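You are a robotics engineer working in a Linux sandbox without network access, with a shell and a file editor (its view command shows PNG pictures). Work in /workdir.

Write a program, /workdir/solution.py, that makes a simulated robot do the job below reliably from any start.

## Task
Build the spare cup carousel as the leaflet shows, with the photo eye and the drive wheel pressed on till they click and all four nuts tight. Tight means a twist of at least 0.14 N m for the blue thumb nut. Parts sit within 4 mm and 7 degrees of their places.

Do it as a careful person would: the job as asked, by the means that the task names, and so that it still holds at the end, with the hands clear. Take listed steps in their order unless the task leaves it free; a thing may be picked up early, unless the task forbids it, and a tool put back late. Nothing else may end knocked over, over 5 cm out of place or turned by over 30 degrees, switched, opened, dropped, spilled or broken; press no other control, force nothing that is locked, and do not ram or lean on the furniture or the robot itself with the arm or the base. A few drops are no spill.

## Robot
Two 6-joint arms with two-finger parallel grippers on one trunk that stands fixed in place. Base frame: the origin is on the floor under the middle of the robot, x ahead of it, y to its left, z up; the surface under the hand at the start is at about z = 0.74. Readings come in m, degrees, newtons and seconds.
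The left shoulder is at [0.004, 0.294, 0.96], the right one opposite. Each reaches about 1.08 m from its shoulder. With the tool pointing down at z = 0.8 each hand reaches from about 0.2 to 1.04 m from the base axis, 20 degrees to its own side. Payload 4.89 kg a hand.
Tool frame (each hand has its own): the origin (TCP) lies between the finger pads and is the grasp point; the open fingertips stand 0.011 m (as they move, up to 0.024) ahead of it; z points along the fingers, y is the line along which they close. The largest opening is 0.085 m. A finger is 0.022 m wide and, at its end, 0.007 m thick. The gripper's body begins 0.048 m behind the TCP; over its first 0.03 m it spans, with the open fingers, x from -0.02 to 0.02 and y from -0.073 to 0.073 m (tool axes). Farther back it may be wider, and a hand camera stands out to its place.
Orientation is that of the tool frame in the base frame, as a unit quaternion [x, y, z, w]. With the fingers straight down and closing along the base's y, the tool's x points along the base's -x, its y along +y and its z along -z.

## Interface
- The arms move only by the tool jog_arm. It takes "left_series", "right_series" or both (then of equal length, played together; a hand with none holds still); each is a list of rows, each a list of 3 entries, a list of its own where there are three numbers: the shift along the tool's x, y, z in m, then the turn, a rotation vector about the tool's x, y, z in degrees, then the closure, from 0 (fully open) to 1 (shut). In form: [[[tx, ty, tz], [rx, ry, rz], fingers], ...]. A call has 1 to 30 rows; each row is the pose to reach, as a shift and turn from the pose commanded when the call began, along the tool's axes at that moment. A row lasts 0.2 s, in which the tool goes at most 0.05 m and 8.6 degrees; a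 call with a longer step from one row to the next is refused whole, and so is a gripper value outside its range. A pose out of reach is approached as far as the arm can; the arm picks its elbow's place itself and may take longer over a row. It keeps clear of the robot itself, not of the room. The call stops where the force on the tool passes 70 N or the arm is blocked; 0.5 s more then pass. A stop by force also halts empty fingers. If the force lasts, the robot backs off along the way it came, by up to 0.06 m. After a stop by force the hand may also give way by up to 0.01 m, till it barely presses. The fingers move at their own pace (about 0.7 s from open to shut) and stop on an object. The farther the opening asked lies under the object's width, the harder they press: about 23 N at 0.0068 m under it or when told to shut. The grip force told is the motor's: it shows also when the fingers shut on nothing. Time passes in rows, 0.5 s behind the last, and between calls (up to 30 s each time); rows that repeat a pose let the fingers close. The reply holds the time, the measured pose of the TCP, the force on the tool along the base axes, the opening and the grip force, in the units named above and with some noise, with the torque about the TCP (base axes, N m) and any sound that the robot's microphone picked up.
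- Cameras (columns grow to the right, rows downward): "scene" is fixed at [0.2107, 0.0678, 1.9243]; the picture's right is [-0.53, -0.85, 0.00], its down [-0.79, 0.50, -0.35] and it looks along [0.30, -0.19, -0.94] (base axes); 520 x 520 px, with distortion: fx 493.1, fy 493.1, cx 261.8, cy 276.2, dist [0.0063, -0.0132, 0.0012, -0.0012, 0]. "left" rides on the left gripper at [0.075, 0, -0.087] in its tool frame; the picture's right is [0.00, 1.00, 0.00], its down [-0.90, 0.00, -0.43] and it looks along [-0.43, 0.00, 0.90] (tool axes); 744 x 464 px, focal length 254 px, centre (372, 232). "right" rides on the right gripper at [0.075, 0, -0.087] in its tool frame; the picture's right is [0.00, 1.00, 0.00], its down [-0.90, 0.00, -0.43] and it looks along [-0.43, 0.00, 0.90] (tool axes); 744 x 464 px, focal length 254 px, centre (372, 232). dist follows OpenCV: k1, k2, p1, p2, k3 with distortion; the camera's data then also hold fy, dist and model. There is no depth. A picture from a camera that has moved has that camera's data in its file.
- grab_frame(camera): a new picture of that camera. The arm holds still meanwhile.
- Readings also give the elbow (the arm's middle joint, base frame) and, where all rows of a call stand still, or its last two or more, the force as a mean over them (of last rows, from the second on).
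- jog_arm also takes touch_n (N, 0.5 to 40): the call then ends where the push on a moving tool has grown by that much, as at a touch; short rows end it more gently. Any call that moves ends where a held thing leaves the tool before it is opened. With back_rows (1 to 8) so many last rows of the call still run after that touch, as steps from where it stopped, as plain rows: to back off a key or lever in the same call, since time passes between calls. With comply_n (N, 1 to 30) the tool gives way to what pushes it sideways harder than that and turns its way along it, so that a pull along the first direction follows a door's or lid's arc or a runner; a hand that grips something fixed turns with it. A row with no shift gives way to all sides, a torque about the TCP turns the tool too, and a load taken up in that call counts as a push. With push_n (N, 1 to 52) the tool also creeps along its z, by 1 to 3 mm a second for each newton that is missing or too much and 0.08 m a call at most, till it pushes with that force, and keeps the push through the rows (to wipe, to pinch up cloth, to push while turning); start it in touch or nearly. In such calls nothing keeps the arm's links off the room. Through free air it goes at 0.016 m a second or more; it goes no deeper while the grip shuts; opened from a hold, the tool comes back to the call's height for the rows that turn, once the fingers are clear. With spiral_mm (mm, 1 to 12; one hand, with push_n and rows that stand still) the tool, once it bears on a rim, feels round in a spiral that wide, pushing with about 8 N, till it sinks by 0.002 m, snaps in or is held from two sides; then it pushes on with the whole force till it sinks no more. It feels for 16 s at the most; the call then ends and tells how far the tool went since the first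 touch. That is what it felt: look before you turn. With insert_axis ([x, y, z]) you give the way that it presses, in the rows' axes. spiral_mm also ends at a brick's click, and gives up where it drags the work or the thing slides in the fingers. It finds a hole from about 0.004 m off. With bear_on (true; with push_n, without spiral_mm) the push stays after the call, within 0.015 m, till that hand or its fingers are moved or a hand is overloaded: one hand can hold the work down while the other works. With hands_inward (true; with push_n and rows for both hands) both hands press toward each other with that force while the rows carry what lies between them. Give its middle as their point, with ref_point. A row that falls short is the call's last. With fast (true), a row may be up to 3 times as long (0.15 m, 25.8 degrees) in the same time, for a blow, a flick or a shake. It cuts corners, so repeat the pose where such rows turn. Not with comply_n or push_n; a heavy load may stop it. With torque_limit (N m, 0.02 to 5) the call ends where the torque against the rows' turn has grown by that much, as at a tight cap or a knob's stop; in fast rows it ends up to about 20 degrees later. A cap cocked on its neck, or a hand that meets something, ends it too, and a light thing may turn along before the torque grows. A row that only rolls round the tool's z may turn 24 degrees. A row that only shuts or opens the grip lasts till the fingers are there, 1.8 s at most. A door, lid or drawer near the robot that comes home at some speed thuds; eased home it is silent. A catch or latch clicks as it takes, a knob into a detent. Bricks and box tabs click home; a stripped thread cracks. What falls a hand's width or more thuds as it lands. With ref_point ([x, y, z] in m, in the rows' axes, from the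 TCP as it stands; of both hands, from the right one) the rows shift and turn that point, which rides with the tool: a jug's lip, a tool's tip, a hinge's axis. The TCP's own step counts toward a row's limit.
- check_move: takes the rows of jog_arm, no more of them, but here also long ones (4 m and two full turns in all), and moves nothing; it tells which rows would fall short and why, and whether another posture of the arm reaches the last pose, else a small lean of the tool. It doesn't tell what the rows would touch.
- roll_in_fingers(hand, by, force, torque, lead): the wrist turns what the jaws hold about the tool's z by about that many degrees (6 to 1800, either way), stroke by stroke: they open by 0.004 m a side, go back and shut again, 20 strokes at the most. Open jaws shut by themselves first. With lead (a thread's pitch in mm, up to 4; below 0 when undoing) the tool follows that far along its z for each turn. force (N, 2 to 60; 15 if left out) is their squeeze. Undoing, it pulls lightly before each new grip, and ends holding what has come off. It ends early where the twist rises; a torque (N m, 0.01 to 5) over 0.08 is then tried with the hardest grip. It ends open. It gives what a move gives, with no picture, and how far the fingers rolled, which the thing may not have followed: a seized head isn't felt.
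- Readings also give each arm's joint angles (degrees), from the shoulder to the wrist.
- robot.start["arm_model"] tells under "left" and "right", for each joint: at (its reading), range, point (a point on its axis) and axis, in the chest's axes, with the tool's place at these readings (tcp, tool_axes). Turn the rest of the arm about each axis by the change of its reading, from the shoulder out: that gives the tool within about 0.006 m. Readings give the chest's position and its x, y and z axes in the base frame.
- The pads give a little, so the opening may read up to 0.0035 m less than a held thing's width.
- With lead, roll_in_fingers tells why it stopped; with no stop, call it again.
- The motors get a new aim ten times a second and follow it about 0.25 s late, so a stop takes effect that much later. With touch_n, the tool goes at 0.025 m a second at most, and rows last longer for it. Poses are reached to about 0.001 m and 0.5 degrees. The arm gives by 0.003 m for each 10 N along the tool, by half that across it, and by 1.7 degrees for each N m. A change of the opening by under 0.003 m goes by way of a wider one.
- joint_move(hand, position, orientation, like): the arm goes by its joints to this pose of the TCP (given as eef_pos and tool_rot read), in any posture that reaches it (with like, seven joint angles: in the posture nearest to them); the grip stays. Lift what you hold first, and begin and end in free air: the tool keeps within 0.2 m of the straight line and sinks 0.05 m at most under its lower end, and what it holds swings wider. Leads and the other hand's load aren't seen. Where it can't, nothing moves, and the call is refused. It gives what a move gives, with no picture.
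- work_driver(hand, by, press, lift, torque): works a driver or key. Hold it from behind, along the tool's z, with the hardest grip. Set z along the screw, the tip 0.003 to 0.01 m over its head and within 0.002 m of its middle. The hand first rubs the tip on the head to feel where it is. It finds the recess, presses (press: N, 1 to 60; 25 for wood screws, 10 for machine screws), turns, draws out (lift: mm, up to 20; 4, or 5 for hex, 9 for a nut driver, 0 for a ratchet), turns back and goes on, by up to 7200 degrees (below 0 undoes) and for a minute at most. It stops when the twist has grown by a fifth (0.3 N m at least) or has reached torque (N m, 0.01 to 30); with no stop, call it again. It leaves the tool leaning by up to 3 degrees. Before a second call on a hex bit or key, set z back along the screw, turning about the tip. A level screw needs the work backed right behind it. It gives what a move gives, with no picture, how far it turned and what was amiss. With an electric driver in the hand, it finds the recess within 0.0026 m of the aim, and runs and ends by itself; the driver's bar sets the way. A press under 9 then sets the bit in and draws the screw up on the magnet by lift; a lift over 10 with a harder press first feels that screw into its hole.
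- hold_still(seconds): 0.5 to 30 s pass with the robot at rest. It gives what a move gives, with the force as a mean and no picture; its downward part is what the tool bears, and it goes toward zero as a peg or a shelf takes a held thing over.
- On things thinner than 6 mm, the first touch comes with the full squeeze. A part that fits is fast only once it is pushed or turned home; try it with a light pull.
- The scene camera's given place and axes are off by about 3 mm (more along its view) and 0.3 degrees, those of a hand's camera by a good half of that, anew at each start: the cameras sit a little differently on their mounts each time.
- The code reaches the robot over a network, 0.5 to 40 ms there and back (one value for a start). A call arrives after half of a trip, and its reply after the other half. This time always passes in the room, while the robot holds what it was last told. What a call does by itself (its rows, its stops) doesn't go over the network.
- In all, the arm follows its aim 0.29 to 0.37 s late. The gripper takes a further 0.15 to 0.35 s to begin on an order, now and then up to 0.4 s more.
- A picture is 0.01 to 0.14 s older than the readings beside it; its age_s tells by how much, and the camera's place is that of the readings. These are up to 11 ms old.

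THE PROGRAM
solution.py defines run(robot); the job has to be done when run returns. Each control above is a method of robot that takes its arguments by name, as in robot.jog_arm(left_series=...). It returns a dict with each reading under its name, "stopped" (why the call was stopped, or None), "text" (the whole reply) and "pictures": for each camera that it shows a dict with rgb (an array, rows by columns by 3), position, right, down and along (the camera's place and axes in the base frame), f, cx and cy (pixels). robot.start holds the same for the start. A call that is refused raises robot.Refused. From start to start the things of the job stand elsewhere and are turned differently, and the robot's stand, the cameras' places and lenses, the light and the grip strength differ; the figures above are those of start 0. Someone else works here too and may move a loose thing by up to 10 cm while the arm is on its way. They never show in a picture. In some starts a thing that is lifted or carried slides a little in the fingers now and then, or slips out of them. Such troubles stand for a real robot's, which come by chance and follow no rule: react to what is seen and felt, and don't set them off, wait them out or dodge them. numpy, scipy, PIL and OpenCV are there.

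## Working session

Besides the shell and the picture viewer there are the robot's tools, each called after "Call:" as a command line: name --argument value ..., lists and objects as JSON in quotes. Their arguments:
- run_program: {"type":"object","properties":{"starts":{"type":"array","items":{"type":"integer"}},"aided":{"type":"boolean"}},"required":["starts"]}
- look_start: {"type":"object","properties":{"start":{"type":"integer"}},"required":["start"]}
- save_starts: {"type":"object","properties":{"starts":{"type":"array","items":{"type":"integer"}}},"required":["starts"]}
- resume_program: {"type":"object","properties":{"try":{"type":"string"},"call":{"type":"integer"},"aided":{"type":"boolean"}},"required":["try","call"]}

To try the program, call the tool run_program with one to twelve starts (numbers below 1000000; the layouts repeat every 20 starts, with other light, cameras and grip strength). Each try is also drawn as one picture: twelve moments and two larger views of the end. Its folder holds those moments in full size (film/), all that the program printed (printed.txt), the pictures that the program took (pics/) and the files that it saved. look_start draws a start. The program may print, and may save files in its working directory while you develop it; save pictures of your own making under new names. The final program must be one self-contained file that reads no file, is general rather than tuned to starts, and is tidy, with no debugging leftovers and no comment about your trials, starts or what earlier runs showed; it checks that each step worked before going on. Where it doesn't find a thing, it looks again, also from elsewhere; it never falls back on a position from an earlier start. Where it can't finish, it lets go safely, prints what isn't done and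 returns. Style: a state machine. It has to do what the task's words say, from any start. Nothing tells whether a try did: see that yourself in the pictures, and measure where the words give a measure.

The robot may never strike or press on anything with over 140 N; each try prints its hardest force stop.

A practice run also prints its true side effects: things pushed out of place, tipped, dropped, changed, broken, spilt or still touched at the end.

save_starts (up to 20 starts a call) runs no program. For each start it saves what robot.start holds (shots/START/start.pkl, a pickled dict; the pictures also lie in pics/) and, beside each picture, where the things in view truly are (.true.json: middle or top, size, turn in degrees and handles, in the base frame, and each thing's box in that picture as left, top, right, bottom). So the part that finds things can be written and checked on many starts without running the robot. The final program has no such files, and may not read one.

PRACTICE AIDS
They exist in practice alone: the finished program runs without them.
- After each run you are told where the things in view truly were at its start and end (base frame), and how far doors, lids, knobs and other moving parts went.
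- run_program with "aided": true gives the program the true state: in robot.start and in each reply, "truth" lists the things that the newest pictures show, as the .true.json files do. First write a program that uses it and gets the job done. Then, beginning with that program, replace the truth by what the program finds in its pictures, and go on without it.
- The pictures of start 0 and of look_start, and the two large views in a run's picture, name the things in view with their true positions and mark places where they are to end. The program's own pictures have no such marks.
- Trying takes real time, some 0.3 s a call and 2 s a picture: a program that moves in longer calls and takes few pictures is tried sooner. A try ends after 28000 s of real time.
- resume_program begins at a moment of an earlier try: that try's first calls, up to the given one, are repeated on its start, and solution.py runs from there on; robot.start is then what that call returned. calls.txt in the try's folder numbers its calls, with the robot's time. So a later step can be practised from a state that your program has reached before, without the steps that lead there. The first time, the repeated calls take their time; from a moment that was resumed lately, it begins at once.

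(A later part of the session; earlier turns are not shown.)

```bash
cd /workdir; cat src/a_head.py src/g_arm.py src/h_plan.py
```

```text
"""Builds the spare cup carousel in the order of its leaflet.

Lengths are in metres and angles in degrees.  Places are in the robot's base frame.
"""
from collections import namedtuple
from contextlib import suppress
from dataclasses import dataclass, field, replace
from functools import lru_cache, partial
from itertools import cycle

import cv2
import numpy as np
from scipy.ndimage import gaussian_filter1d, grey_closing, map_coordinates, maximum_filter1d
from scipy.optimize import least_squares
from scipy.spatial.transform import Rotation

HANDS = ("right", "left")
UP = np.array([0.0, 0.0, 1.0])

# Heights above the floor.
BENCH_Z = 0.740
PLATE_Z = 0.750
FRAME_Z = 0.760
SEAT_Z = 0.752
SOCKET_Z = 0.766
SHOULDER_Z = 0.7775
SPINDLE_Z = 0.794
PIN_Z = 0.8025
DECK_FOOT_Z = 0.778
RACK_Z = 0.745
RACK_WALL_Z = 0.762

# The base plate; offsets are in its own axes, from the spindle.
PLATE_R = 0.150
SOCKET_CIRCLE = 0.115
SOCKET_R = 0.0164
FRAME_AT = np.array([0.0, -0.0658])
FRAME_HALF = (0.0217, 0.0337)
BENCH_SPAN = ((-0.21, 0.45), (-0.60, 0.60))

# The parts; heights are from a part's foot.
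MOTOR_HALF = (0.030, 0.018)
MOTOR_H = 0.020
SHAFT_AT = -0.013
SHAFT_H = 0.034
WHEEL_FOOT_H = 0.024
DECK_R = 0.136
DECK_H = 0.017
BOSS_R = 0.0218
BOSS_H = 0.029
BORE_R = 0.011
STUD_CIRCLE = 0.046
STUD_H = 0.0365
STUD_R = 0.003
RAIL_R = (0.1213, 0.1328)
RAIL_H = 0.0355
POST_H = 0.0365
POST_HALF_T = 0.0015
RING_R = (0.0223, 0.059)
RING_H = 0.012
NUT_COLLAR = (0.0075, 0.0, 0.004)
NUT_BODY = (0.0103, 0.004, 0.014)
PANE_R = 0.126
SLOT_R = 0.1270
PANE_HALF_T = 0.002
PANE_HALF_ARC = 28.4
PANE_H = 0.160
LEAFLET_HALF_W = 0.212
LEAFLET_LENGTH = 0.302
LEAFLET_LEAN = 30.0


class Failure(Exception):
    """A step did not work."""


# ---------------------------------------------------------------- geometry

def turn(axis, angle):
    """The matrix of a turn about "y" or "z"."""
    c, s = np.cos(np.radians(angle)), np.sin(np.radians(angle))
    return np.array([[c, 0, s], [0, 1, 0], [-s, 0, c]] if axis == "y" else [[c, -s, 0], [s, c, 0], [0, 0, 1]])


def heading(angle):
    """Level unit vector(s) at the given angle(s) from x."""
    a = np.radians(angle)
    return np.stack([np.cos(a), np.sin(a), np.zeros_like(a)], -1)


def bearing_of(vector):
    return float(np.degrees(np.arctan2(vector[1], vector[0])))


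def wrap(angle, period=360.0):
    return (angle + period / 2) % period - period / 2


def at_height(point, z):
    return np.array([point[0], point[1], z])


def apart(a, b):
    """Distance of two points as seen from above."""
    return float(np.hypot(a[0] - b[0], a[1] - b[1]))


def unit(vector):
    return vector / np.maximum(np.linalg.norm(vector, axis=-1, keepdims=True), 1e-12)


@dataclass
class Pose:
    """A place and an orientation; a part's pose has its origin in the middle of its foot."""
    p: np.ndarray
    R: np.ndarray = field(default_factory=lambda: np.eye(3))

    @staticmethod
    def flat(point, yaw=0.0):
        return Pose(np.array(point, float), turn("z", yaw))

    def __matmul__(self, other):
        if isinstance(other, Pose):
            return Pose(self.p + self.R @ other.p, self.R @ other.R)
        return self.p + np.asarray(other, float) @ self.R.T

    def inverse(self):
        return Pose(-self.R.T @ self.p, self.R.T)

    def shifted(self, shift):
        return Pose(self.p + shift, self.R)

    def raised(self, height):
        return self.shifted(UP * height)

    @property
    def yaw(self):
        return bearing_of(self.R[:, 0])

    @property
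    def lean(self):
        return float(np.degrees(np.arccos(np.clip(self.R[2, 2], -1, 1))))


def angle_between(a, b):
    return float(np.degrees(Rotation.from_matrix(a.R.T @ b.R).magnitude()))


def tool_pose(point, yaw=0.0, tilt=0.0):
    """The tool pointing down, its fingers leaning by tilt towards the heading yaw."""
    return Pose(np.array(point, float), turn("z", yaw) @ turn("y", 180.0 - tilt))


def tool_yaw(pose):
    return wrap(bearing_of(pose.R[:, 1]) - 90.0)


def tool_tilt(pose):
    ahead = pose.R[:, 2] @ heading(tool_yaw(pose))
    return float(np.degrees(np.arctan2(ahead, -pose.R[2, 2])))


def tip_reach(opening):
    """How far the fingertips stand ahead of the TCP."""
    return float(np.interp(opening, [0, 0.021, 0.0426, 0.0595, 0.085],
                           [0.0238, 0.0242, 0.0224, 0.0191, 0.011]))


# ---------------------------------------------------------------- the arms

FULL_OPENING = 0.085
ROLL_LIMIT = 166.0

# Ways from one spot to another: how far they go aside, at what share of the way they get there,
# and whether the wrist turns early (1), midway (0) or late (-1).
DETOURS = [(0.0, 0.0, 0)] + [(aside, inset, early) for aside in (0.0, 0.04, -0.04, 0.08, -0.08, 0.14, -0.14, 0.2, -0.2)
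                             for inset in (0.33, 0.08) for early in (0, 1, -1)]


@lru_cache(maxsize=8)
def hand_spheres(opening):
    """Spheres (x, y, z, radius in the tool's axes) that cover the gripper and its camera."""
    half, tip = opening / 2, tip_reach(opening)
    spheres = [(0, 0, -0.088, 0.040), (0, 0, -0.125, 0.043), (0, 0, -0.16, 0.044), (0, 0, -0.20, 0.046),
               (0, 0, -0.242, 0.055), (0.080, 0, -0.099, 0.023), (0.055, 0, -0.116, 0.02),
               (-0.036, 0, -0.096, 0.023), (-0.036, 0, -0.116, 0.023)]
    for side in (-1, 1):
        for x in (-1, 0, 1):
            spheres += [(x * 0.0075, side * (half + 0.0037), tip - 0.004, 0.004),
                        (x * 0.007, side * (half + 0.0045), tip - 0.012, 0.005),
                        (x * 0.006, side * (half + 0.006), tip - 0.022, 0.0065),
                        (x * 0.005, side * (half + 0.008), tip - 0.033, 0.009)]
        for x in (-1, 1):
            spheres += [(x * 0.006, side * (half + 0.015), tip - 0.048, 0.014),
                        (x * 0.006, side * (0.036 + 0.5 * half), -0.05, 0.015),
                        (x * 0.006, side * (0.042 + 0.35 * half), -0.072, 0.016)]
    return np.array(spheres)


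class Linkage:
    """Where an arm's wrist and forearm are for a pose of its tool."""

    def __init__(self, model, chest):
        points = chest @ model["point"]
        axes = np.array(model["axis"]) @ chest.R.T
        side, tcp = axes[1], chest @ model["tcp"]
        self.root = at_height(points[0], points[1][2])
        self.offset = (points[6] - points[0]) @ side
        self.upper = np.linalg.norm(np.cross(points[3] - points[1], side))
        self.fore = np.linalg.norm(np.cross(points[4] - points[3], side))
        self.wrist = abs((points[6] - points[4]) @ axes[5])
        self.hand = abs((tcp - points[5]) @ chest.R @ np.array(model["tool_axes"])[2])

    def solve(self, tool):
        """The reach to spare, the last joint's angle, and spheres that cover wrist and forearm."""
        along = tool.R[:, 2]
        centre = tool.p - self.hand * along
        radial = max(apart(centre, self.root), 0.2)
        swing = bearing_of(centre - self.root) - np.degrees(np.arcsin(self.offset / radial))
        side = heading(swing + 90.0)
        ahead = unit(np.cross(along, side))
        roll = np.degrees(np.arctan2(np.cross(tool.R[:, 0], ahead) @ -along, -ahead @ tool.R[:, 0]))
        inner = centre - self.wrist * ahead
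        end = inner - self.offset * side
        span = np.linalg.norm(end - self.root)
        spare = min(self.upper + self.fore - 0.008 - span, span - 0.16)
        chord = (end - self.root) / span
        bend = np.arccos(np.clip((self.fore ** 2 + span ** 2 - self.upper ** 2) / (2 * self.fore * span), -1, 1))
        to_elbow = -np.cos(bend) * chord + np.sin(bend) * np.cross(chord, side)
        centres = [inner, (inner + end) / 2] + [end + to_elbow * s for s in (0, 0.06, 0.12, 0.2, 0.28)]
        return spare, roll, np.column_stack([centres, np.full(len(centres), 0.052)])

    def free_yaw(self, tool):
        """The tool's yaw, counted so that the last joint never passes its stop between two poses."""
        roll = self.solve(tool)[1]
        return wrap(tool_yaw(tool) - roll) + roll


class Arm:
    """One arm with its gripper and its camera.  Its load is a Thing posed in the tool's frame."""

    def __init__(self, link, name):
        self.link = link
        self.name = name
        start = link.reply
        chest = Pose(np.array(start["chest position"]), np.array(start["chest axes"]).T)
        self.linkage = Linkage(start["arm_model"][name], chest)
        self.closure = float(np.clip(1 - self.opening / FULL_OPENING, 0, 1))
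        self.park = tool_pose([0.40, np.sign(self.linkage.root[1]) * 0.52, 1.05])
        self.mount = np.zeros(7)
        self.gains = None
        self.base = None
        self.load = None

    def reading(self, what):
        return self.link.reply[f"{self.name}_{what}"]

    @property
    def tool(self):
        return Pose(np.array(self.reading("eef_pos")), Rotation.from_quat(self.reading("tool_rot")).as_matrix())

    @property
    def opening(self):
        return self.reading("grip_width")

    @property
    def force(self):
        return np.array(self.reading("ft_force"))

    @property
    def held(self):
        """The load, posed in the base frame."""
        return self.load and Thing(self.load.kind, self.tool @ self.load.pose)

    def grips(self, load):
        return abs(self.opening - load.kind.span(load.pose.inverse())) < 0.003

    def view_of(self, reply):
        return View(reply["pictures"][self.name], self.tool, self.opening, self.mount)

    def take_picture(self):
        return self.view_of(self.link.call("grab_frame", camera=self.name))

    def reaches(self, tool, slack=0.0):
        spare, roll, _ = self.linkage.solve(tool)
        return spare >= -slack and abs(roll) <= ROLL_LIMIT + 500 * max(slack, 0)

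    def within_reach(self, tool):
        """The pose, drawn toward the shoulder as far as it has to be."""
        inward = unit(at_height(self.linkage.root - tool.p, 0.0))
        for _ in range(40):
            if self.linkage.solve(tool)[0] >= 0:
                break
            tool = tool.shifted(0.005 * inward)
        return tool

    def bodies(self, tool, opening, load=None):
        """What may run into something, as rows of x, y, z, round radius and flat radius."""
        spheres = np.vstack([moved(hand_spheres(opening), tool), self.linkage.solve(tool)[2]])
        bodies = np.column_stack([spheres, np.zeros(len(spheres))])
        return np.vstack([bodies, Thing(load.kind, tool @ load.pose).bodies()]) if load else bodies

    def play(self, poses, **options):
        """Moves the tool through the poses, one a row; gives the reason if it was stopped."""
        while poses:
            here, rows = self.tool.inverse(), []
            for pose in poses[:30]:
                step = here @ pose
                rotation = Rotation.from_matrix(step.R).as_rotvec(degrees=True)
                if np.linalg.norm(rotation) > 160 and rows:
                    break
                rows.append([step.p.tolist(), rotation.tolist(), self.closure])
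            poses = poses[len(rows):]
            stopped = self.link.call("jog_arm", **{f"{self.name}_series": rows}, **options)["stopped"]
            if self.load and not self.grips(self.load):
                raise Failure(f"the {self.load.kind.name} slipped out of the fingers")
            if stopped:
                return stopped
        return None

    def line(self, start, goal, step):
        """Poses on the straight way from start to goal, turning the way the wrist allows."""
        yaws = [self.linkage.free_yaw(pose) for pose in (start, goal)]
        tilts = [tool_tilt(pose) for pose in (start, goal)]
        angle = np.hypot(yaws[1] - yaws[0], tilts[1] - tilts[0])
        count = int(max(np.linalg.norm(goal.p - start.p) / step, angle / 7.0)) + 1
        shares = np.arange(1, count) / count
        return [tool_pose(start.p + s * (goal.p - start.p), np.interp(s, [0, 1], yaws),
                          np.interp(s, [0, 1], tilts)) for s in shares] + [goal]

    def move(self, goal, step=0.02, rest=0, **options):
        return self.play(self.line(self.tool, goal, step) + [goal] * rest, **options)

    def settle(self, goal, tolerance):
        """Takes out what is left of the way to the goal."""
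        for _ in range(2):
            if np.linalg.norm(goal.p - self.tool.p) < tolerance and angle_between(self.tool, goal) < 0.4:
                break
            if self.move(goal, 0.005, rest=1):
                raise Failure(f"the {self.name} hand was stopped")

    def tracks(self, start, goal, step):
        """Ways from start to goal as seen from above, the straight one first."""
        span = goal.p - start.p
        for aside, inset, early in DETOURS:
            shift = aside * heading(bearing_of(span) + 90)
            corners = [Pose(start.p + share * span + shift, pose.R) for share, pose in
                       ((inset, goal if early > 0 else start), (1 - inset, start if early < 0 else goal))]
            stations = [start] + corners * (inset > 0) + [goal]
            yield [start] + [pose for a, b in zip(stations, stations[1:]) for pose in self.line(a, b, step)]

    def over_ground(self, track, load, bench, obstacles):
        """The track at the least heights at which it is clear; None if these are out of reach."""
        points = np.array([pose.p for pose in track])
        yaws = np.array([tool_yaw(pose) for pose in track])
        gone = np.cumsum([0, *np.linalg.norm(np.diff(points[:, :2], axis=0), axis=1) + np.abs(wrap(np.diff(yaws))) / 1000])
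        care = np.clip(np.minimum(gone, gone[-1] - gone) / 0.04, 0, 1)
        kind, opening = (load.kind, load.kind.span(load.pose.inverse())) if load else (None, self.opening)
        beside, beneath = (0.008, np.clip(kind.height - kind.gap + 0.003, 0.012, 0.025)) if kind else (0.016, 0.016)
        lifts = np.array([bench.lift_needed(self.bodies(pose, opening, load), obstacles, margin, beneath)
                          for pose, margin in zip(track, np.interp(care, [0, 1], [-0.003, beside]))])
        heights = points[:, 2] + (lifts if kind else np.maximum(lifts, 0))
        heights = grey_closing(maximum_filter1d(heights, 3), 7, mode="nearest")
        for end in (0, -1):
            near = np.abs(gone - gone[end]) < 0.03
            heights[near] = np.maximum(heights[near], points[end, 2])
        way = [Pose(at_height(pose.p, height), pose.R) for pose, height in zip(track, heights)]
        return way if all(self.reaches(pose, 0.006) for pose in way) else None

    def can_carry(self, load, start, goal, bench, obstacles):
        return any(self.over_ground(track, load, bench, obstacles) for track in self.tracks(start, goal, 0.015))

    def toil(self, way, bench, obstacles):
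        """The time that a way takes, counted for more where the load would fall far or on an edge."""
        if not self.load:
            return len(way)
        feet = np.array([pose @ self.load.pose.p for pose in way])
        to_edges = np.abs(np.linalg.norm(feet[:, None, :2] - obstacles[:, :2], axis=2) - obstacles[:, 3]).min(1)
        to_edges = np.minimum(to_edges, [bench.inset(foot) - 0.03 for foot in feet]) - self.load.kind.radius
        return np.sum(1 + ((feet[:, 2] - BENCH_Z) / 0.04) ** 2 + 8 * np.clip(1.25 - to_edges / 0.012, 0, 1))

    def route(self, goal, bench):
        """The way to the goal.  A load is kept low, and is taken round things rather than over them."""
        start, obstacles = self.tool, bench.obstacles()
        step = 0.015 if self.load else 0.03
        if not self.load and apart(start.p, goal.p) > 0.03:
            obstacles = np.vstack([obstacles, moved(round_shape(5.0, BENCH_Z + ROLLER.height), bench.base)])
        best, least = None, np.inf
        for track in self.tracks(start, goal, step):
            way = len(track) * (1.5 if self.load else 1) < least and self.over_ground(track, self.load, bench, obstacles)
            if way:
                way = [start] + way[:1] + way + way[-1:] + [goal]
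                way = [pose for a, b in zip(way, way[1:]) for pose in self.line(a, b, 1.4 * step)]
                toil = self.toil(way, bench, obstacles)
                if toil < least:
                    best, least = way, toil
            if best and (not self.load or apart(start.p, goal.p) < 0.05):
                break
        if not best:
            raise Failure(f"the {self.name} arm has no clear way")
        return best

    def travel(self, goal, bench):
        stopped = self.play(self.route(goal, bench))
        if stopped:
            raise Failure(f"the {self.name} arm was stopped on its way: {stopped}")

    def vantage(self, tool, bench):
        """The pose, raised till it is clear of everything and drawn in till it is within reach."""
        for _ in range(3):
            tool = self.within_reach(tool)
            tool = tool.raised(max(bench.lift_needed(self.bodies(tool, self.opening), bench.obstacles(), 0.002, 0.01), 0))
        return tool

    def set_opening(self, opening):
        self.closure = float(np.clip(1 - opening / FULL_OPENING, 0, 1))
        return self.play([self.tool] * 2)

    def stroke(self, tips, force, bench):
        """Sets the shut fingertips on something and draws them along, pressing; tips are their poses."""
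        tools = [pose.raised(tip_reach(0.0)) for pose in tips]
        self.set_opening(0.0)
        self.travel(tools[0].raised(0.01), bench)
        self.move(tools[0].raised(-0.004), 0.002, touch_n=3)
        self.push_down(force)
        self.play([tool.raised(self.tool.p[2] - tools[0].p[2]) for tool in tools], push_n=force)
        self.move(self.tool.raised(0.006), 0.001)
        self.move(self.within_reach(self.tool.raised(0.055)), 0.01)

    def push_down(self, force, spiral=None):
        """Presses straight down with the force, if asked feeling for a hole within spiral mm."""
        options = {"push_n": force}
        if spiral:
            options.update(spiral_mm=spiral, insert_axis=(-UP @ self.tool.R).tolist())
        return self.play([self.tool] * (3 if spiral else 10), **options)


class Link:
    """The robot's controls, with its latest reply."""

    def __init__(self, robot):
        self.robot = robot
        self.reply = robot.start
        self.clicked = False

    def call(self, control, **arguments):
        try:
            reply = getattr(self.robot, control)(**arguments)
        except self.robot.Refused as refusal:
            raise Failure(f"{control} was refused: {refusal}") from refusal
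        self.reply = {**self.reply, **reply}
        heard = [line for line in reply["text"].splitlines() if line.startswith("heard")]
        self.clicked |= any("snap" in line or "click" in line for line in heard)
        return reply



# ---------------------------------------------------------------- choosing a grip

TILTS = (0.0, 12.0, -12.0, 24.0, -24.0, 36.0, -36.0)

# An arm takes a part from the pose source to the pose target; grip is the tool's pose on the part.
Move = namedtuple("Move", "cost arm grip source target")


def grip_cost(bench, obstacles, arm, kind, pose, grip):
    """How awkward a grip on a part that has this pose is; infinite if it can't be taken."""
    tool = pose @ grip
    if abs(tool.R[2, 1]) > 0.05 or tool.R[2, 2] > -0.69:
        return np.inf
    if not (arm.reaches(tool) and arm.reaches(tool.raised(kind.hover), -0.012 * (kind is PANE))):
        return np.inf
    bodies = arm.bodies(tool, kind.opening(grip))
    tall = obstacles[obstacles[:, 2] > (bodies[:, 2] - bodies[:, 3]).min() - 0.0005]
    room = bench.clearance(bodies, tall) if len(tall) else 0.05
    if room < 0.001:
        return np.inf
    spare, roll, _ = arm.linkage.solve(tool)
    return 0.008 / min(room, 0.03) + (roll / 200) ** 2 + 0.5 * (spare < 0.015)


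def best_turn(bench, obstacles, arm, kind, pose, grip):
    """The least cost of gripping a part that has this pose, and the like pose that it goes with."""
    return min(((grip_cost(bench, obstacles, arm, kind, turned, grip), turned) for turned in kind.turns(pose)),
               key=lambda option: option[0])


def plan_move(bench, arms, thing, target, tilts=TILTS):
    """The best way for one of the arms to take a thing to the target; None if there is none."""
    kind, obstacles = thing.kind, bench.obstacles(without=thing)
    leans = thing.lean, Thing(kind, target).lean
    best = Move(np.inf, None, None, None, None)
    for tilt in tilts if leans[0] == leans[1] else (0.0,):
        for order, arm in enumerate(arms):
            for yaw in kind.yaws:
                for slant in {np.mean(leans), -np.mean(leans)}:
                    grip = kind.grip(yaw, slant + tilt)
                    cost = abs(tilt) / 10 + 0.7 * order + 3.0 * (kind.span(grip) > kind.width)
                    if cost < best.cost:
                        pick_cost, source = best_turn(bench, obstacles, arm, kind, thing.pose, grip)
                        cost += pick_cost
                    if cost < best.cost:
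                        place_cost, turned = best_turn(bench, obstacles, arm, kind, target, grip)
                        cost += place_cost
                    if cost < best.cost and arm.can_carry(Thing(kind, grip.inverse()), source @ grip, turned @ grip,
                                                          bench, obstacles):
                        best = Move(cost, arm, grip, source, turned)
    return best if best.arm else None
```

```bash
cd /workdir; cat src/e_find.py src/f_bench.py
```

```text
# ---------------------------------------------------------------- finding things

def bench_gains(view, base, known):
    """Gains that give the bench its proper colour and brightness."""
    xs, ys = (np.arange(low + 0.02, high - 0.02, 0.006) for low, high in BENCH_SPAN)
    grid = np.stack(np.broadcast_arrays(xs[:, None], ys[None, :], BENCH_Z), -1)
    colours, seen = view.lookup(view.raw, base @ grid)
    colours = colours[seen & (np.hypot(grid[..., 0], grid[..., 1]) > PLATE_R)].astype(float)
    colours = colours[(colours[:, 1] > 70) & (colours[:, 1] < 250)]
    if known is None:
        greenness = colours[:, 1] / (colours[:, 0] + colours[:, 2] + 1)
        low, high = np.percentile(greenness, [55, 85])
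        return BENCH_COLOUR / np.median(colours[(greenness >= low) & (greenness <= high)], 0)
    shares = unit(colours * known)
    bench = colours[np.linalg.norm(shares - unit(BENCH_COLOUR), axis=1) < 0.03]
    return BENCH_COLOUR / np.median(bench, 0) if len(bench) > 400 else known


def colour_masks(view):
    smooth = cv2.GaussianBlur(view.rgb, (0, 0), 0.7)
    hue, saturation, value = cv2.split(cv2.cvtColor(smooth / 255, cv2.COLOR_RGB2HSV))
    chroma = saturation * value * 255
    masks = {"yellow": (hue > 34) & (hue < 72) & (saturation > 0.40) & (chroma > 20),
             "red": ((hue < 30) | (hue > 335)) & (saturation > 0.25) & (chroma > 28),
             "blue": (hue > 195) & (hue < 250) & (saturation > 0.27) & (chroma > 20),
             "teal": (hue > 135) & (hue < 180) & (saturation > 0.2) & (chroma > 14)}
    return {name: mask & view.free for name, mask in masks.items()}


def blobs(mask):
    """The hulls of the mask's patches."""
    closed = cv2.morphologyEx(mask.astype(np.uint8), cv2.MORPH_CLOSE, np.ones((3, 3)))
    contours = cv2.findContours(closed, cv2.RETR_EXTERNAL, cv2.CHAIN_APPROX_SIMPLE)[0]
    return [cv2.convexHull(contour)[:, 0] for contour in contours if cv2.contourArea(contour) > 16]


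def footprint(view, hull, z):
    """The middle, the short and long side, and the long side's heading of a patch at height z."""
    points = view.ground(hull, z)[:, :2].astype(np.float32)
    middle, sides, angle = cv2.minAreaRect(points * 1000)
    return at_height(np.array(middle) / 1000, z), min(sides) / 1000, max(sides) / 1000, \
        angle + 90 * (sides[1] > sides[0])


def motor_end(view, pose):
    """The motor's pose turned so that the shaft is at its proper end; None if that can't be told."""
    def greyness(x):
        patch = box_corners(x + np.linspace(-0.003, 0.003, 5), np.linspace(-0.005, 0.005, 7), (MOTOR_H + 0.001,))
        colours = view.lookup(view.rgb, pose @ patch)[0]
        return float(np.mean((colours[:, 0] + 5) / (colours[:, 1] + 5)))

    lead = greyness(SHAFT_AT + 0.002) - greyness(-SHAFT_AT - 0.002) + greyness(0.025) - greyness(-0.025)
    if abs(lead) < 0.03:
        return None
    return Pose.flat(pose.p, pose.yaw + 180 * (lead < 0))


def fit_small(views, kind, guesses):
    """A small part near one of the guesses, or None."""
    shifts = box_corners(*[np.arange(-7.0, 8.0) * views[0].pixel_size(guesses[0].p)] * 2, (0.0,))
    guess = likeliest(views, kind.outline, guesses, shifts)
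    turnable = kind.period > 0 or 45 < guess.lean < 135
    pose, share = fit_flat(views, kind.outline, guess, turnable, reaches=(3, 2, 1.5), least=5)
    if kind is MOTOR and share > 0.45:
        pose = motor_end(views[0], pose)
    return Thing(kind, pose, views[0].pixel_size(pose.p), share) if pose and share > 0.45 else None


def top_shows(view, thing):
    """How well a picture bears out which end is the top: a roller's ball glitters, and the eye's lens is black."""
    if thing.kind is ROLLER:
        ball = box_corners((0.0,), np.linspace(-0.006, 0.006, 9), np.linspace(0.031, 0.037, 5))
        return view.lookup(view.channel("grey"), thing.pose @ ball)[0].std()
    slope = unit(view.camera.p - thing.middle) @ thing.pose.R[:, 2]
    circles = np.array([0.001, 0.007])[:, None, None] * heading(np.arange(12) * 30.0) + UP * EYE.height * (slope > 0)
    middle, rim = view.sample("red", view.project(thing.pose @ circles)).mean(1)
    return slope ** 3 * np.sign(0.22 * rim - middle)


def fit_tumbled(views, kind, foot):
    """A small part that stands, lies on its side or is upside down near this point of the surface, or None."""
    if kind not in TUMBLERS:
        return fit_small(views, kind, [Pose.flat(foot, yaw) for yaw in np.arange(0.0, kind.period / 2 or 1.0, 4.0)])
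    body = 0.009 if kind is NUT else kind.core
    lying = [kind.resting(foot + (kind.height / 2 - body) * heading(yaw), yaw, 90.0) for yaw in np.arange(0.0, 360, 12)]
    postures = [[Pose(foot)], lying] + [[kind.resting(foot, 0.0, 180.0)]] * (kind is NUT)
    things = [fit_small(views, kind, guesses) for guesses in postures]
    thing = max(filter(None, things), key=lambda thing: thing.share, default=None)
    if not thing or kind is NUT or (kind is ROLLER and not thing.lean):
        return thing
    flipped = fit_small(views, kind, [thing.pose @ Pose(UP * 2 * body, turn("y", 180.0))])
    return max(filter(None, (thing, flipped)), key=lambda end: sum(top_shows(view, end) for view in views))


def fit_askew(views, masks, kind, foot):
    """A small part in any posture, placed where the rays through the middles of its patches meet; or None."""
    hulls, rays = [], []
    for view, mask in zip(views, masks):
        patches, pixel = blobs(mask), view.project(foot + UP * kind.core).tolist()
        if not patches:
            return None
        hulls.append(max(patches, key=lambda hull: cv2.pointPolygonTest(hull, pixel, True)))
        moments = cv2.moments(hulls[-1])
        rays.append(unit(view.ground(np.array([moments["m10"], moments["m01"]]) / moments["m00"], 0.0) - view.camera.p))
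    eyes = np.array([view.camera.p for view in views])[..., None]
    across = np.array([np.eye(3) - np.outer(ray, ray) for ray in rays])
    core = np.linalg.solve(across.sum(0), (across @ eyes).sum(0))
    if np.abs(across @ (core - eyes)).max() > 0.006:
        return None
    core, prints = core.ravel(), [footprint(view, hull, core[2, 0]) for view, hull in zip(views, hulls)]
    yaw = bearing_of(sum((long - short) * heading(2 * angle) for _, short, long, angle in prints)) / 2
    lean, height = (90.0, kind.width / 2) if kind is ROLLER else (0.0, kind.core)
    foot = at_height(core, max(core[2] - height, foot[2]))
    return Thing(kind, kind.resting(foot, yaw, lean), views[0].pixel_size(core), askew=True)


def spot_small(view, masks, floor_seen, upset):
    """The small parts in a picture; floor_seen tells the height that one rests at.

    The upset kinds may have fallen.  Where no outline fits a patch of theirs, it is given as askew.
    """
    found = []
    for kind in SMALL_KINDS:
        size, tumbles = 0.039 if kind is BEARING else kind.width, kind in upset
        for hull in blobs(masks[kind.colour]):
            floor = floor_seen(view, (hull.min(0) + hull.max(0)) / 2, kind.core)
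            if floor is None:
                continue
            centre, short, long, angle = footprint(view, hull, floor + kind.core)
            slant = apart(centre, view.camera.p) / (view.camera.p[2] - centre[2])
            slack = 0.02 * slant * (kind is MOTOR) + 0.008 * tumbles
            least = 0.3 * size if kind is ROLLER else 0.75 * size - 0.005 * tumbles
            if (slant > 1.6 or not least < short < 1.3 * size + slack
                    or not 0.75 * size < long < 2.5 * kind.radius + slant * kind.height + 0.012 * tumbles):
                continue
            guess = Pose.flat(at_height(centre, floor), angle * (kind is MOTOR))
            if tumbles:
                thing = fit_tumbled([view], kind, guess.p) or Thing(kind, guess, view.pixel_size(centre), askew=True)
                found.append(replace(thing, doubtful=True))
            else:
                found.append(fit_small([view], kind, [guess]))
    return list(filter(None, found))


def neutral_image(view):
    """1 where the picture is grey or white, 0 where it is as green as the bench."""
    red, green, blue = cv2.split(cv2.GaussianBlur(view.rgb, (0, 0), 1.0))
    return np.clip(1.2 - 12 * (np.abs(green - (red + blue) / 2) + 0.5 * np.abs(red - blue)) / (green + 20), 0, 1)


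def best_disc(view, base, image, z, bands, step):
    """Where round bands (inner radius, outer radius, weight) of an image add up best."""
    xs = np.arange(base.p[0] - 0.4, base.p[0] + 0.6, step)
    ys = np.arange(base.p[1] - 0.8, base.p[1] + 0.8, step)
    laid, seen = view.from_above(image, xs, ys, z)
    half = int(max(outer for _, outer, _ in bands) / step) + 1
    radii = np.hypot(*np.mgrid[-half:half + 1, -half:half + 1]) * step
    score = np.zeros_like(laid)
    for inner, outer, weight in bands:
        kernel = ((radii >= inner) & (radii < outer)).astype(np.float32)
        kernel /= kernel.sum()
        cover = cv2.filter2D(seen.astype(np.float32), -1, kernel)
        mean = cv2.filter2D(laid * seen, -1, kernel) / np.maximum(cover, 1e-3)
        score += np.where(cover > 0.5, weight * mean, -9)
    i, j = np.unravel_index(score.argmax(), score.shape)
    return np.array([xs[i], ys[j], z]), float(score[i, j])


def darkest_turn(view, centre, points, period, step):
    """The turn about the centre that lays the points on the darkest pixels."""
    yaws = np.arange(0.0, period, step)
    grey, seen = view.lookup(view.channel("grey"), centre + np.stack([points @ turn("z", a).T for a in yaws]))
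    grey = np.where(seen, grey - np.mean(grey[seen]), 0.0)
    return float(yaws[grey.sum(1).argmin()])


def fit_ring(view, centre):
    spots = (STUDS[:, None] + 0.0015 * heading(np.arange(6) * 60.0)).reshape(-1, 3) + UP * RING_H
    pose, _ = fit_flat([view], lambda eye: ring_outline(eye)[:2], Pose.flat(centre), reaches=(6, 3), least=5)
    guess = Pose.flat(pose.p, darkest_turn(view, pose.p, spots, 90.0, 1.0))
    pose, share = fit_flat([view], ring_outline, guess, True, reaches=(3, 2, 1.5), least=4)
    return Thing(RING, pose, view.pixel_size(pose.p), share) if share > 0.5 else None


def spot_ring(view, base):
    bright = np.clip((view.channel("grey") - 70) / 30, 0, 1)
    bands = ((0, 0.016, -0.6), (0.028, 0.054, 1.0), (0.066, 0.075, -0.6))
    centre, score = best_disc(view, base, neutral_image(view) * bright, BENCH_Z + RING_H, bands, 0.002)
    return fit_ring(view, at_height(centre, BENCH_Z)) if score > 0.3 else None


def fit_deck(view, guess, sweep, nuts=0):
    """The deck near the guess and turned from it by sweep at the most, or None."""
    pose, _ = fit_flat([view], deck_circles, guess, reaches=(8, 4, 2), least=6)
    pose = likeliest([view], partial(deck_marks, nuts=nuts),
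                          [Pose.flat(pose.p, guess.yaw + yaw) for yaw in np.arange(-sweep, sweep, 0.5)])
    pose, share = fit_flat([view], partial(deck_outline, nuts=nuts), pose, True, reaches=(2.5, 1.5), least=6)
    return Thing(DECK, pose, view.pixel_size(pose.p), share) if share > 0.4 else None


def fit_loose_deck(view, centre):
    """The deck near the centre, its turn told by its dark rail, or None."""
    rail = np.vstack([r * heading(np.linspace(-90, 90, 181)) for r in (0.124, 0.128)]) + UP * (DECK_H + 0.012)
    guess = Pose.flat(centre, darkest_turn(view, centre, rail, 360.0, 1.0))
    centre = fit_flat([view], deck_circles, guess, reaches=(8, 4, 2), least=6)[0].p
    return fit_deck(view, Pose.flat(centre, darkest_turn(view, centre, rail, 360.0, 1.0)), 3.0)


def spot_deck(view, base):
    grey = view.channel("grey")
    image = neutral_image(view) * np.clip((grey - 45) / 25, 0, 1) * np.clip((190 - grey) / 25, 0, 1)
    plate = base @ (PLATE_R * heading(np.arange(0.0, 360, 10)) + UP * PLATE_Z)
    image = image * ~view.hull_mask(view.project(plate))
    bands = ((0.03, 0.105, 1.0), (0.105, 0.134, 0.3), (0.142, 0.16, -0.8))
    centre, score = best_disc(view, base, image.astype(np.float32), BENCH_Z + DECK_H, bands, 0.004)
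    if score < 0.6:
        return None
    return fit_loose_deck(view, at_height(centre, BENCH_Z))


def pane_axis(pose):
    return pose @ [-PANE_R, 0.0, 0.0]


def slid(pose, sweep):
    """The poses of a pane that is slid along its arc, by sweep at the most."""
    axis = Pose(np.array([-PANE_R, 0.0, 0.0]))
    return [pose @ axis @ Pose.flat([0, 0, 0], angle) @ axis.inverse() for angle in np.arange(-sweep, sweep, 0.4)]


def fit_pane(view, guess, sweep, least):
    """Lays an arc on a pane's top edge and slides it along till the ends fit too."""
    pose, _ = fit_flat([view], pane_top, guess, reaches=(5, 3, 2), least=5)
    pose = likeliest([view], pane_outline, slid(pose, sweep))
    pose, share = fit_flat([view], pane_outline, pose, True, reaches=(2, 1.5), least=5)
    return Thing(PANE, pose, view.pixel_size(pose.p + UP * PANE_H), share) if share > least else None


def spot_panes(view, base, blank):
    """The panes that stand on the bench, by their pale top edges; the blank pixels are left out."""
    step, yaws = 0.0015, np.arange(0.0, 360.0, 6.0)
    xs, ys = (centre + np.arange(low, high, step) for centre, (low, high) in zip(base.p, BENCH_SPAN))
    pale, seen = view.from_above(view.channel("pale") * ~blank, xs, ys, RACK_Z + PANE_H)
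    ridges = cv2.morphologyEx(pale, cv2.MORPH_TOPHAT, cv2.getStructuringElement(cv2.MORPH_ELLIPSE, (5, 5)))
    ridges = np.clip(ridges / 20, 0, 1) * seen
    half = int(0.065 / step)
    scores = []
    for yaw in yaws:
        kernel = np.zeros((2 * half + 1, 2 * half + 1), np.float32)
        for across, weight in ((0.0, 1.0), (-0.006, -0.5), (0.006, -0.5)):
            cells = np.round((PANE_LINE + [across, 0, 0]) @ turn("z", yaw).T / step).astype(int) + half
            kernel[cells[:, 0], cells[:, 1]] = weight / len(cells)
        scores.append(cv2.filter2D(ridges, -1, kernel, borderType=cv2.BORDER_CONSTANT))
    best, turned = np.max(scores, 0), np.argmax(scores, 0)
    found = []
    for _ in range(4 * PANE.count):
        i, j = np.unravel_index(best.argmax(), best.shape)
        if best[i, j] < 0.45:
            break
        best[np.hypot((xs - xs[i])[:, None], (ys - ys[j])[None, :]) < 0.025] = 0
        pane = fit_pane(view, Pose.flat([xs[i], ys[j], RACK_Z], yaws[turned[i, j]]), 20.0, 0.6)
        if pane and all(apart(pane_axis(pane.pose), pane_axis(other.pose)) > 0.015 for other in found):
            found.append(pane)
    return found


def spot_leaflet(views, base):
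    """The leaflet's pose (the middle of its lower edge, x behind it, z up along it) and its score."""
    slope = np.array([np.sin(np.radians(LEAFLET_LEAN)), 0, np.cos(np.radians(LEAFLET_LEAN))])
    across = np.linspace(-1, 1, 15)[:, None] * [0, LEAFLET_HALF_W - 0.006, 0]
    sides = np.array([[0, -1, 0], [0, 1, 0]])[:, None]
    rising = np.linspace(0.01, 0.12, 6)[:, None] * slope
    paper = np.vstack([across + 0.005 * slope, *(rising + sides * (LEAFLET_HALF_W - 0.005))])
    bench = np.vstack([across - [0.008, 0, 0], *(rising + sides * (LEAFLET_HALF_W + 0.012))])
    origins = base @ box_corners(np.arange(0.16, 0.36, 0.004), np.arange(-0.25, 0.25, 0.006), (BENCH_Z,))
    images = [(np.clip((view.channel("pale") - 120) / 50, 0, 1), neutral_image(view)) for view in views]
    best = (None, 0.0)
    for yaw in base.yaw + np.arange(-18.0, 18.1, 3.0):
        score = 0.0
        for view, pair in zip(views, images):
            on, off = (view.lookup(image, origins[:, None] + points @ turn("z", yaw).T)
                       for image, points in zip(pair, (paper, bench)))
            score = score + ((on[0] - off[0]) * on[1] * off[1]).mean(1)
        if score.max() > best[1]:
            best = (Pose(origins[score.argmax()], turn("z", yaw) @ turn("y", LEAFLET_LEAN)), float(score.max()))
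    return best


def refit(view, thing):
    """A large part near where it was last seen, or None."""
    if thing.kind is PANE:
        return fit_pane(view, thing.pose, 3.0, 0.3)
    if thing.kind is DECK:
        return fit_loose_deck(view, thing.pose.p)
    return fit_ring(view, thing.pose.p)


def fit_held(view, load):
    """A held part's pose in the tool's frame, and the share of its outline that fits.

    The height of a small part in the fingers doesn't show well, so it is taken to be as it was gripped.
    """
    kind, held, pad = load.kind, view.tool @ load.pose, view.tool @ [0.0, 0.0, 0.015]
    outline, reaches = kind.outline, (6, 3, 1.5)

    def pose_of(values):
        swing = Rotation.from_rotvec(view.tool.R @ values[3:], degrees=True).as_matrix()
        return Pose(pad + values[:3] + swing @ (held.p - pad), swing @ held.R)

    if kind is DECK:
        held = (fit_deck(view, held, 12.0) or Thing(kind, held)).pose
    if kind is PANE:
        outline, reaches = whole_pane, (2.5, 2, 1.5)
        held = likeliest([view], pane_top, [held.shifted(held.R[:, 0] * x) for x in np.arange(-0.002, 0.002, 0.0004)])
        held = likeliest([view], pane_outline, slid(held, 3.0))
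        swings = box_corners(np.arange(-2.0, 2.1, 0.25), np.arange(-3.0, 3.1, 0.5), (0.0,))
        held = likeliest([view], outline, [pose_of(np.array([0, 0, 0, *swing])) for swing in swings])
    turnable = 2.0 if kind.period else 0.02
    spread = [0.003, 0.003, 0.00003, 0.02, 0.02, turnable] if kind.colour else [0.003, 0.003, 0.002, 2.0, 3.0, turnable]
    fit = fit_outline([view], outline, pose_of, np.zeros(6), spread, reaches, least=5)
    return view.tool.inverse() @ pose_of(fit.values), fit.share


# ---------------------------------------------------------------- the bench

FIXTURES = np.vstack([
    round_shape(PLATE_R, PLATE_Z), columns(SOCKETS, SOCKET_R, SOCKET_Z),
    columns(box_corners((-0.012, 0.012), FRAME_AT[1] + np.array([-0.024, 0, 0.024]), (0,)), 0.013, FRAME_Z),
    round_shape(0.014, SHOULDER_Z), round_shape(0.0097, SPINDLE_Z), round_shape(0.0045, PIN_Z),
    round_shape(5.0, BENCH_Z), columns(box_corners((0,), (-5.66, 5.66), (0,)), 5.0, BENCH_Z + 0.08)])
RACK_SLOT = np.vstack([columns(PANE_LINE[::2], 0.02, 0.0), columns(PANE_LINE[3:-3], 0.008, RACK_WALL_Z - RACK_Z)])


class Bench:
    """What is known of the bench and of the parts on it."""

    def __init__(self, base, leaflet):
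        self.base = base
        self.leaflet = leaflet
        self.rack = np.zeros((0, 4))
        self.loose = []
        self.fitted = []
        self.upset = set()

    @property
    def deck(self):
        """The deck, once it is fitted."""
        return next((thing for thing in self.fitted if thing.kind is DECK), None)

    def all_of(self, kind):
        return [thing for thing in self.loose if thing.kind is kind]

    def count_fitted(self, kind):
        return sum(thing.kind is kind for thing in self.fitted)

    def missing(self):
        """The kinds of which a part is neither fitted nor on the map."""
        return [kind for kind in SMALL_KINDS + LARGE_KINDS
                if len(self.all_of(kind)) + self.count_fitted(kind) < kind.count]

    def obstacles(self, without=None):
        things = [thing.columns() for thing in self.loose + self.fitted if thing is not without]
        return np.vstack([moved(FIXTURES, self.base), self.rack] + things)

    def clearance(self, bodies, obstacles):
        """The least distance of bodies (x, y, z, round radius, flat radius) from the obstacles."""
        level = np.linalg.norm(bodies[:, None, :2] - obstacles[:, :2], axis=2) - obstacles[:, 3] - bodies[:, 4:]
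        above = bodies[:, 2:3] - obstacles[:, 2]
        gaps = np.hypot(np.maximum(level, 0), np.maximum(above, 0)) + np.minimum(np.maximum(level, above), 0)
        behind, across, along = (self.leaflet.inverse() @ bodies[:, :3]).T
        outside = np.maximum([-behind, np.abs(across) - LEAFLET_HALF_W, along - LEAFLET_LENGTH], 0)
        leaflet = np.linalg.norm(outside, axis=0) - bodies[:, 4] - 0.008
        return float((np.minimum(gaps.min(1), leaflet) - bodies[:, 3]).min())

    def lift_needed(self, bodies, obstacles, beside, beneath):
        """How far the bodies must be raised to keep these distances from what is beside and beneath them."""
        radii = bodies[:, 3:4]
        level = np.hypot(bodies[:, :1] - obstacles[:, 0], bodies[:, 1:2] - obstacles[:, 1])
        level = np.maximum(level - obstacles[:, 3] - bodies[:, 4:] - beside, 0)
        lifts = obstacles[:, 2] + beneath + np.sqrt(np.maximum(radii ** 2 - level ** 2, 0)) - bodies[:, 2:3]
        behind, across, along = (self.leaflet.inverse() @ bodies[:, :3]).T
        reach = bodies[:, 3] + bodies[:, 4] + beside + 0.006
        over_leaflet = np.minimum((behind + reach) / -self.leaflet.R[2, 0],
                                  (LEAFLET_LENGTH + reach - along) / self.leaflet.R[2, 2])
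        return float(max(lifts[level <= radii].max(),
                         over_leaflet[np.abs(across) < LEAFLET_HALF_W + reach].max(initial=-np.inf)))

    def inset(self, point):
        """How far a point lies within the edges of the bench."""
        local = self.base.inverse() @ point
        return min(min(value - low, high - value) for value, (low, high) in zip(local, BENCH_SPAN))

    def floor_seen(self, view, pixel, height):
        """The height of the surface under a thing whose point so high over its foot shows at the pixel."""
        discs = [(thing.pose.p + UP * top, radius) for kind, top, radius in
                 ((RING, RING_H, RING_R[1]), (DECK, DECK_H, DECK_R))
                 for thing in self.loose + self.fitted if thing.kind is kind]
        for centre, radius in discs + [(self.base.p + UP * PLATE_Z, PLATE_R)]:
            if apart(view.ground(pixel, centre[2] + height), centre) < radius:
                return centre[2]
        point = view.ground(pixel, BENCH_Z + height)
        near, far = self.leaflet.inverse() @ np.array([view.camera.p, point])
        if near[0] < 0 < far[0] and abs(np.interp(0, [near[0], far[0]], [near[1], far[1]])) < LEAFLET_HALF_W:
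            return None
        return BENCH_Z if self.inset(point) > 0 else None

    def spot_large(self, view, kind):
        if kind is PANE:
            sheet = box_corners((0,), (-LEAFLET_HALF_W - 0.01, LEAFLET_HALF_W + 0.01), (-0.01, LEAFLET_LENGTH + 0.01))
            blanks = [self.leaflet @ sheet] + [thing.corners(0.01) for thing in self.fitted]
            return spot_panes(view, self.base, view.hull_mask(*map(view.project, blanks)))
        thing = spot_deck(view, self.base) if kind is DECK else spot_ring(view, self.base)
        return [thing] if thing else []

    def loose_masks(self, view, held=None):
        """The colour masks of a picture, without the parts that are fitted or held."""
        masks = colour_masks(view)
        for thing in self.fitted + [held]:
            if thing and thing.kind.colour:
                masks[thing.kind.colour] &= ~view.hull_mask(view.project(thing.corners(0.003)))
        return masks

    def credible(self, sighting, held):
        """A piece of a larger part of the same colour is no part, and a mere patch counts only for a lost one."""
        kind, distances = sighting.kind, {thing: apart(thing.middle, sighting.middle) for thing in self.loose}
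        if any(thing.kind.colour == kind.colour and thing.kind.radius > max(kind.radius, distance)
               for thing, distance in distances.items()):
            return False
        if sighting.askew and not any(thing.askew and distances[thing] < 0.03 for thing in self.all_of(kind)):
            return not held and kind in self.missing()
        return True

    def note(self, view, held=None, large=()):
        """Takes in the loose parts that a picture shows, all small ones and the large ones asked for."""
        sightings = [thing for thing in spot_small(view, self.loose_masks(view, held), self.floor_seen, self.upset)
                     if self.credible(thing, held)]
        for kind in large:
            sightings += self.spot_large(view, kind)
        sightings.sort(key=lambda thing: thing.share)
        seen = [self.merge(view, thing) for thing in sightings if self.count_fitted(thing.kind) < thing.kind.count]
        for kind in {thing.kind for thing in seen}:
            fresh = [thing for thing in seen if thing.kind is kind]
            unseen = [thing for thing in self.all_of(kind) if thing not in seen]
            unseen.sort(key=lambda old: (not view.lookup(view.free, old.pose.p)[1],
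                                         min(apart(old.pose.p, new.pose.p) for new in fresh)))
            known = len(self.all_of(kind)) + self.count_fitted(kind) + (held is not None and held.kind is kind)
            for thing in unseen[:max(known - kind.count, 0)]:
                self.loose.remove(thing)
        return seen

    def merge(self, view, sighting):
        """Puts a sighting on the map and gives the map's entry for it."""
        kind = sighting.kind
        for thing in self.all_of(kind):
            distance = apart(thing.middle, sighting.middle)
            if thing.askew and not thing.doubtful and distance < 0.03:
                return thing
            if sighting.doubtful and not thing.doubtful and distance < 0.018:
                unchanged = fit_small([view], kind, [thing.pose])
                if distance < 0.008 or (unchanged and unchanged.share > min(sighting.share - 0.1, 0.6)):
                    sighting = unchanged or thing
            if distance < 0.018 or kind.count == 1:
                better = sighting.share > thing.share if kind is PANE else sighting.blur < 1.3 * thing.blur
                if better or (distance > 8 * sighting.blur and kind is not PANE):
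                    thing.adopt(sighting)
                return thing
        self.loose.append(sighting)
        return sighting

    def judge(self, views, thing, foot):
        """How a small part lies near this point, by pictures from several sides; None if they don't show it."""
        kind, sighting = thing.kind, fit_tumbled(views, thing.kind, foot)
        if sighting and kind not in TUMBLERS:
            obstacles = self.obstacles(without=thing)
            bodies = Thing(kind, Pose(at_height(sighting.pose.p, BENCH_Z), sighting.pose.R)).bodies()
            if self.clearance(bodies, obstacles[obstacles[:, 2] > BENCH_Z + 0.003]) < 0.003:
                sighting = None
        masks = [self.loose_masks(view)[kind.colour] for view in views]
        return sighting or fit_askew(views, masks, kind, foot)

    def note_rack(self):
        """Puts the rack on the map, by the panes that stand in it."""
        panes = [pane for pane in self.all_of(PANE) if pane.pose.p[2] < RACK_WALL_Z]
        if len(panes) * len(RACK_SLOT) > len(self.rack):
            self.rack = np.vstack([moved(RACK_SLOT, pane.pose) for pane in panes])

    def turn_deck(self, pose):
        """Gives the fitted deck this pose, and moves what it carries along with it."""
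        deck = self.deck
        change = pose @ deck.pose.inverse()
        for thing in self.loose + self.fitted:
            if thing.pose.p[2] > deck.pose.p[2] + DECK_H / 2 and thing.kind is not EYE:
                thing.pose = change @ thing.pose
        deck.pose = pose

    def free_spots(self, thing):
        """Spots on the bench with room for a thing and the hand, those near the base first."""
        margin = thing.kind.radius + 0.03
        xs, ys = (np.arange(low + margin, high - margin, 0.03) for low, high in BENCH_SPAN)
        obstacles = self.obstacles(without=thing)
        obstacles = obstacles[obstacles[:, 2] > BENCH_Z + 0.003]
        spots = [spot for spot in self.base @ box_corners(xs, ys, (BENCH_Z,))
                 if self.clearance(np.array([[*spot, 0.0, margin], [*(spot + UP * 0.12), 0.0, 0.1]]), obstacles) > 0]
        return sorted(spots, key=lambda spot: apart(spot, self.base.p) + apart(spot, thing.pose.p))
```

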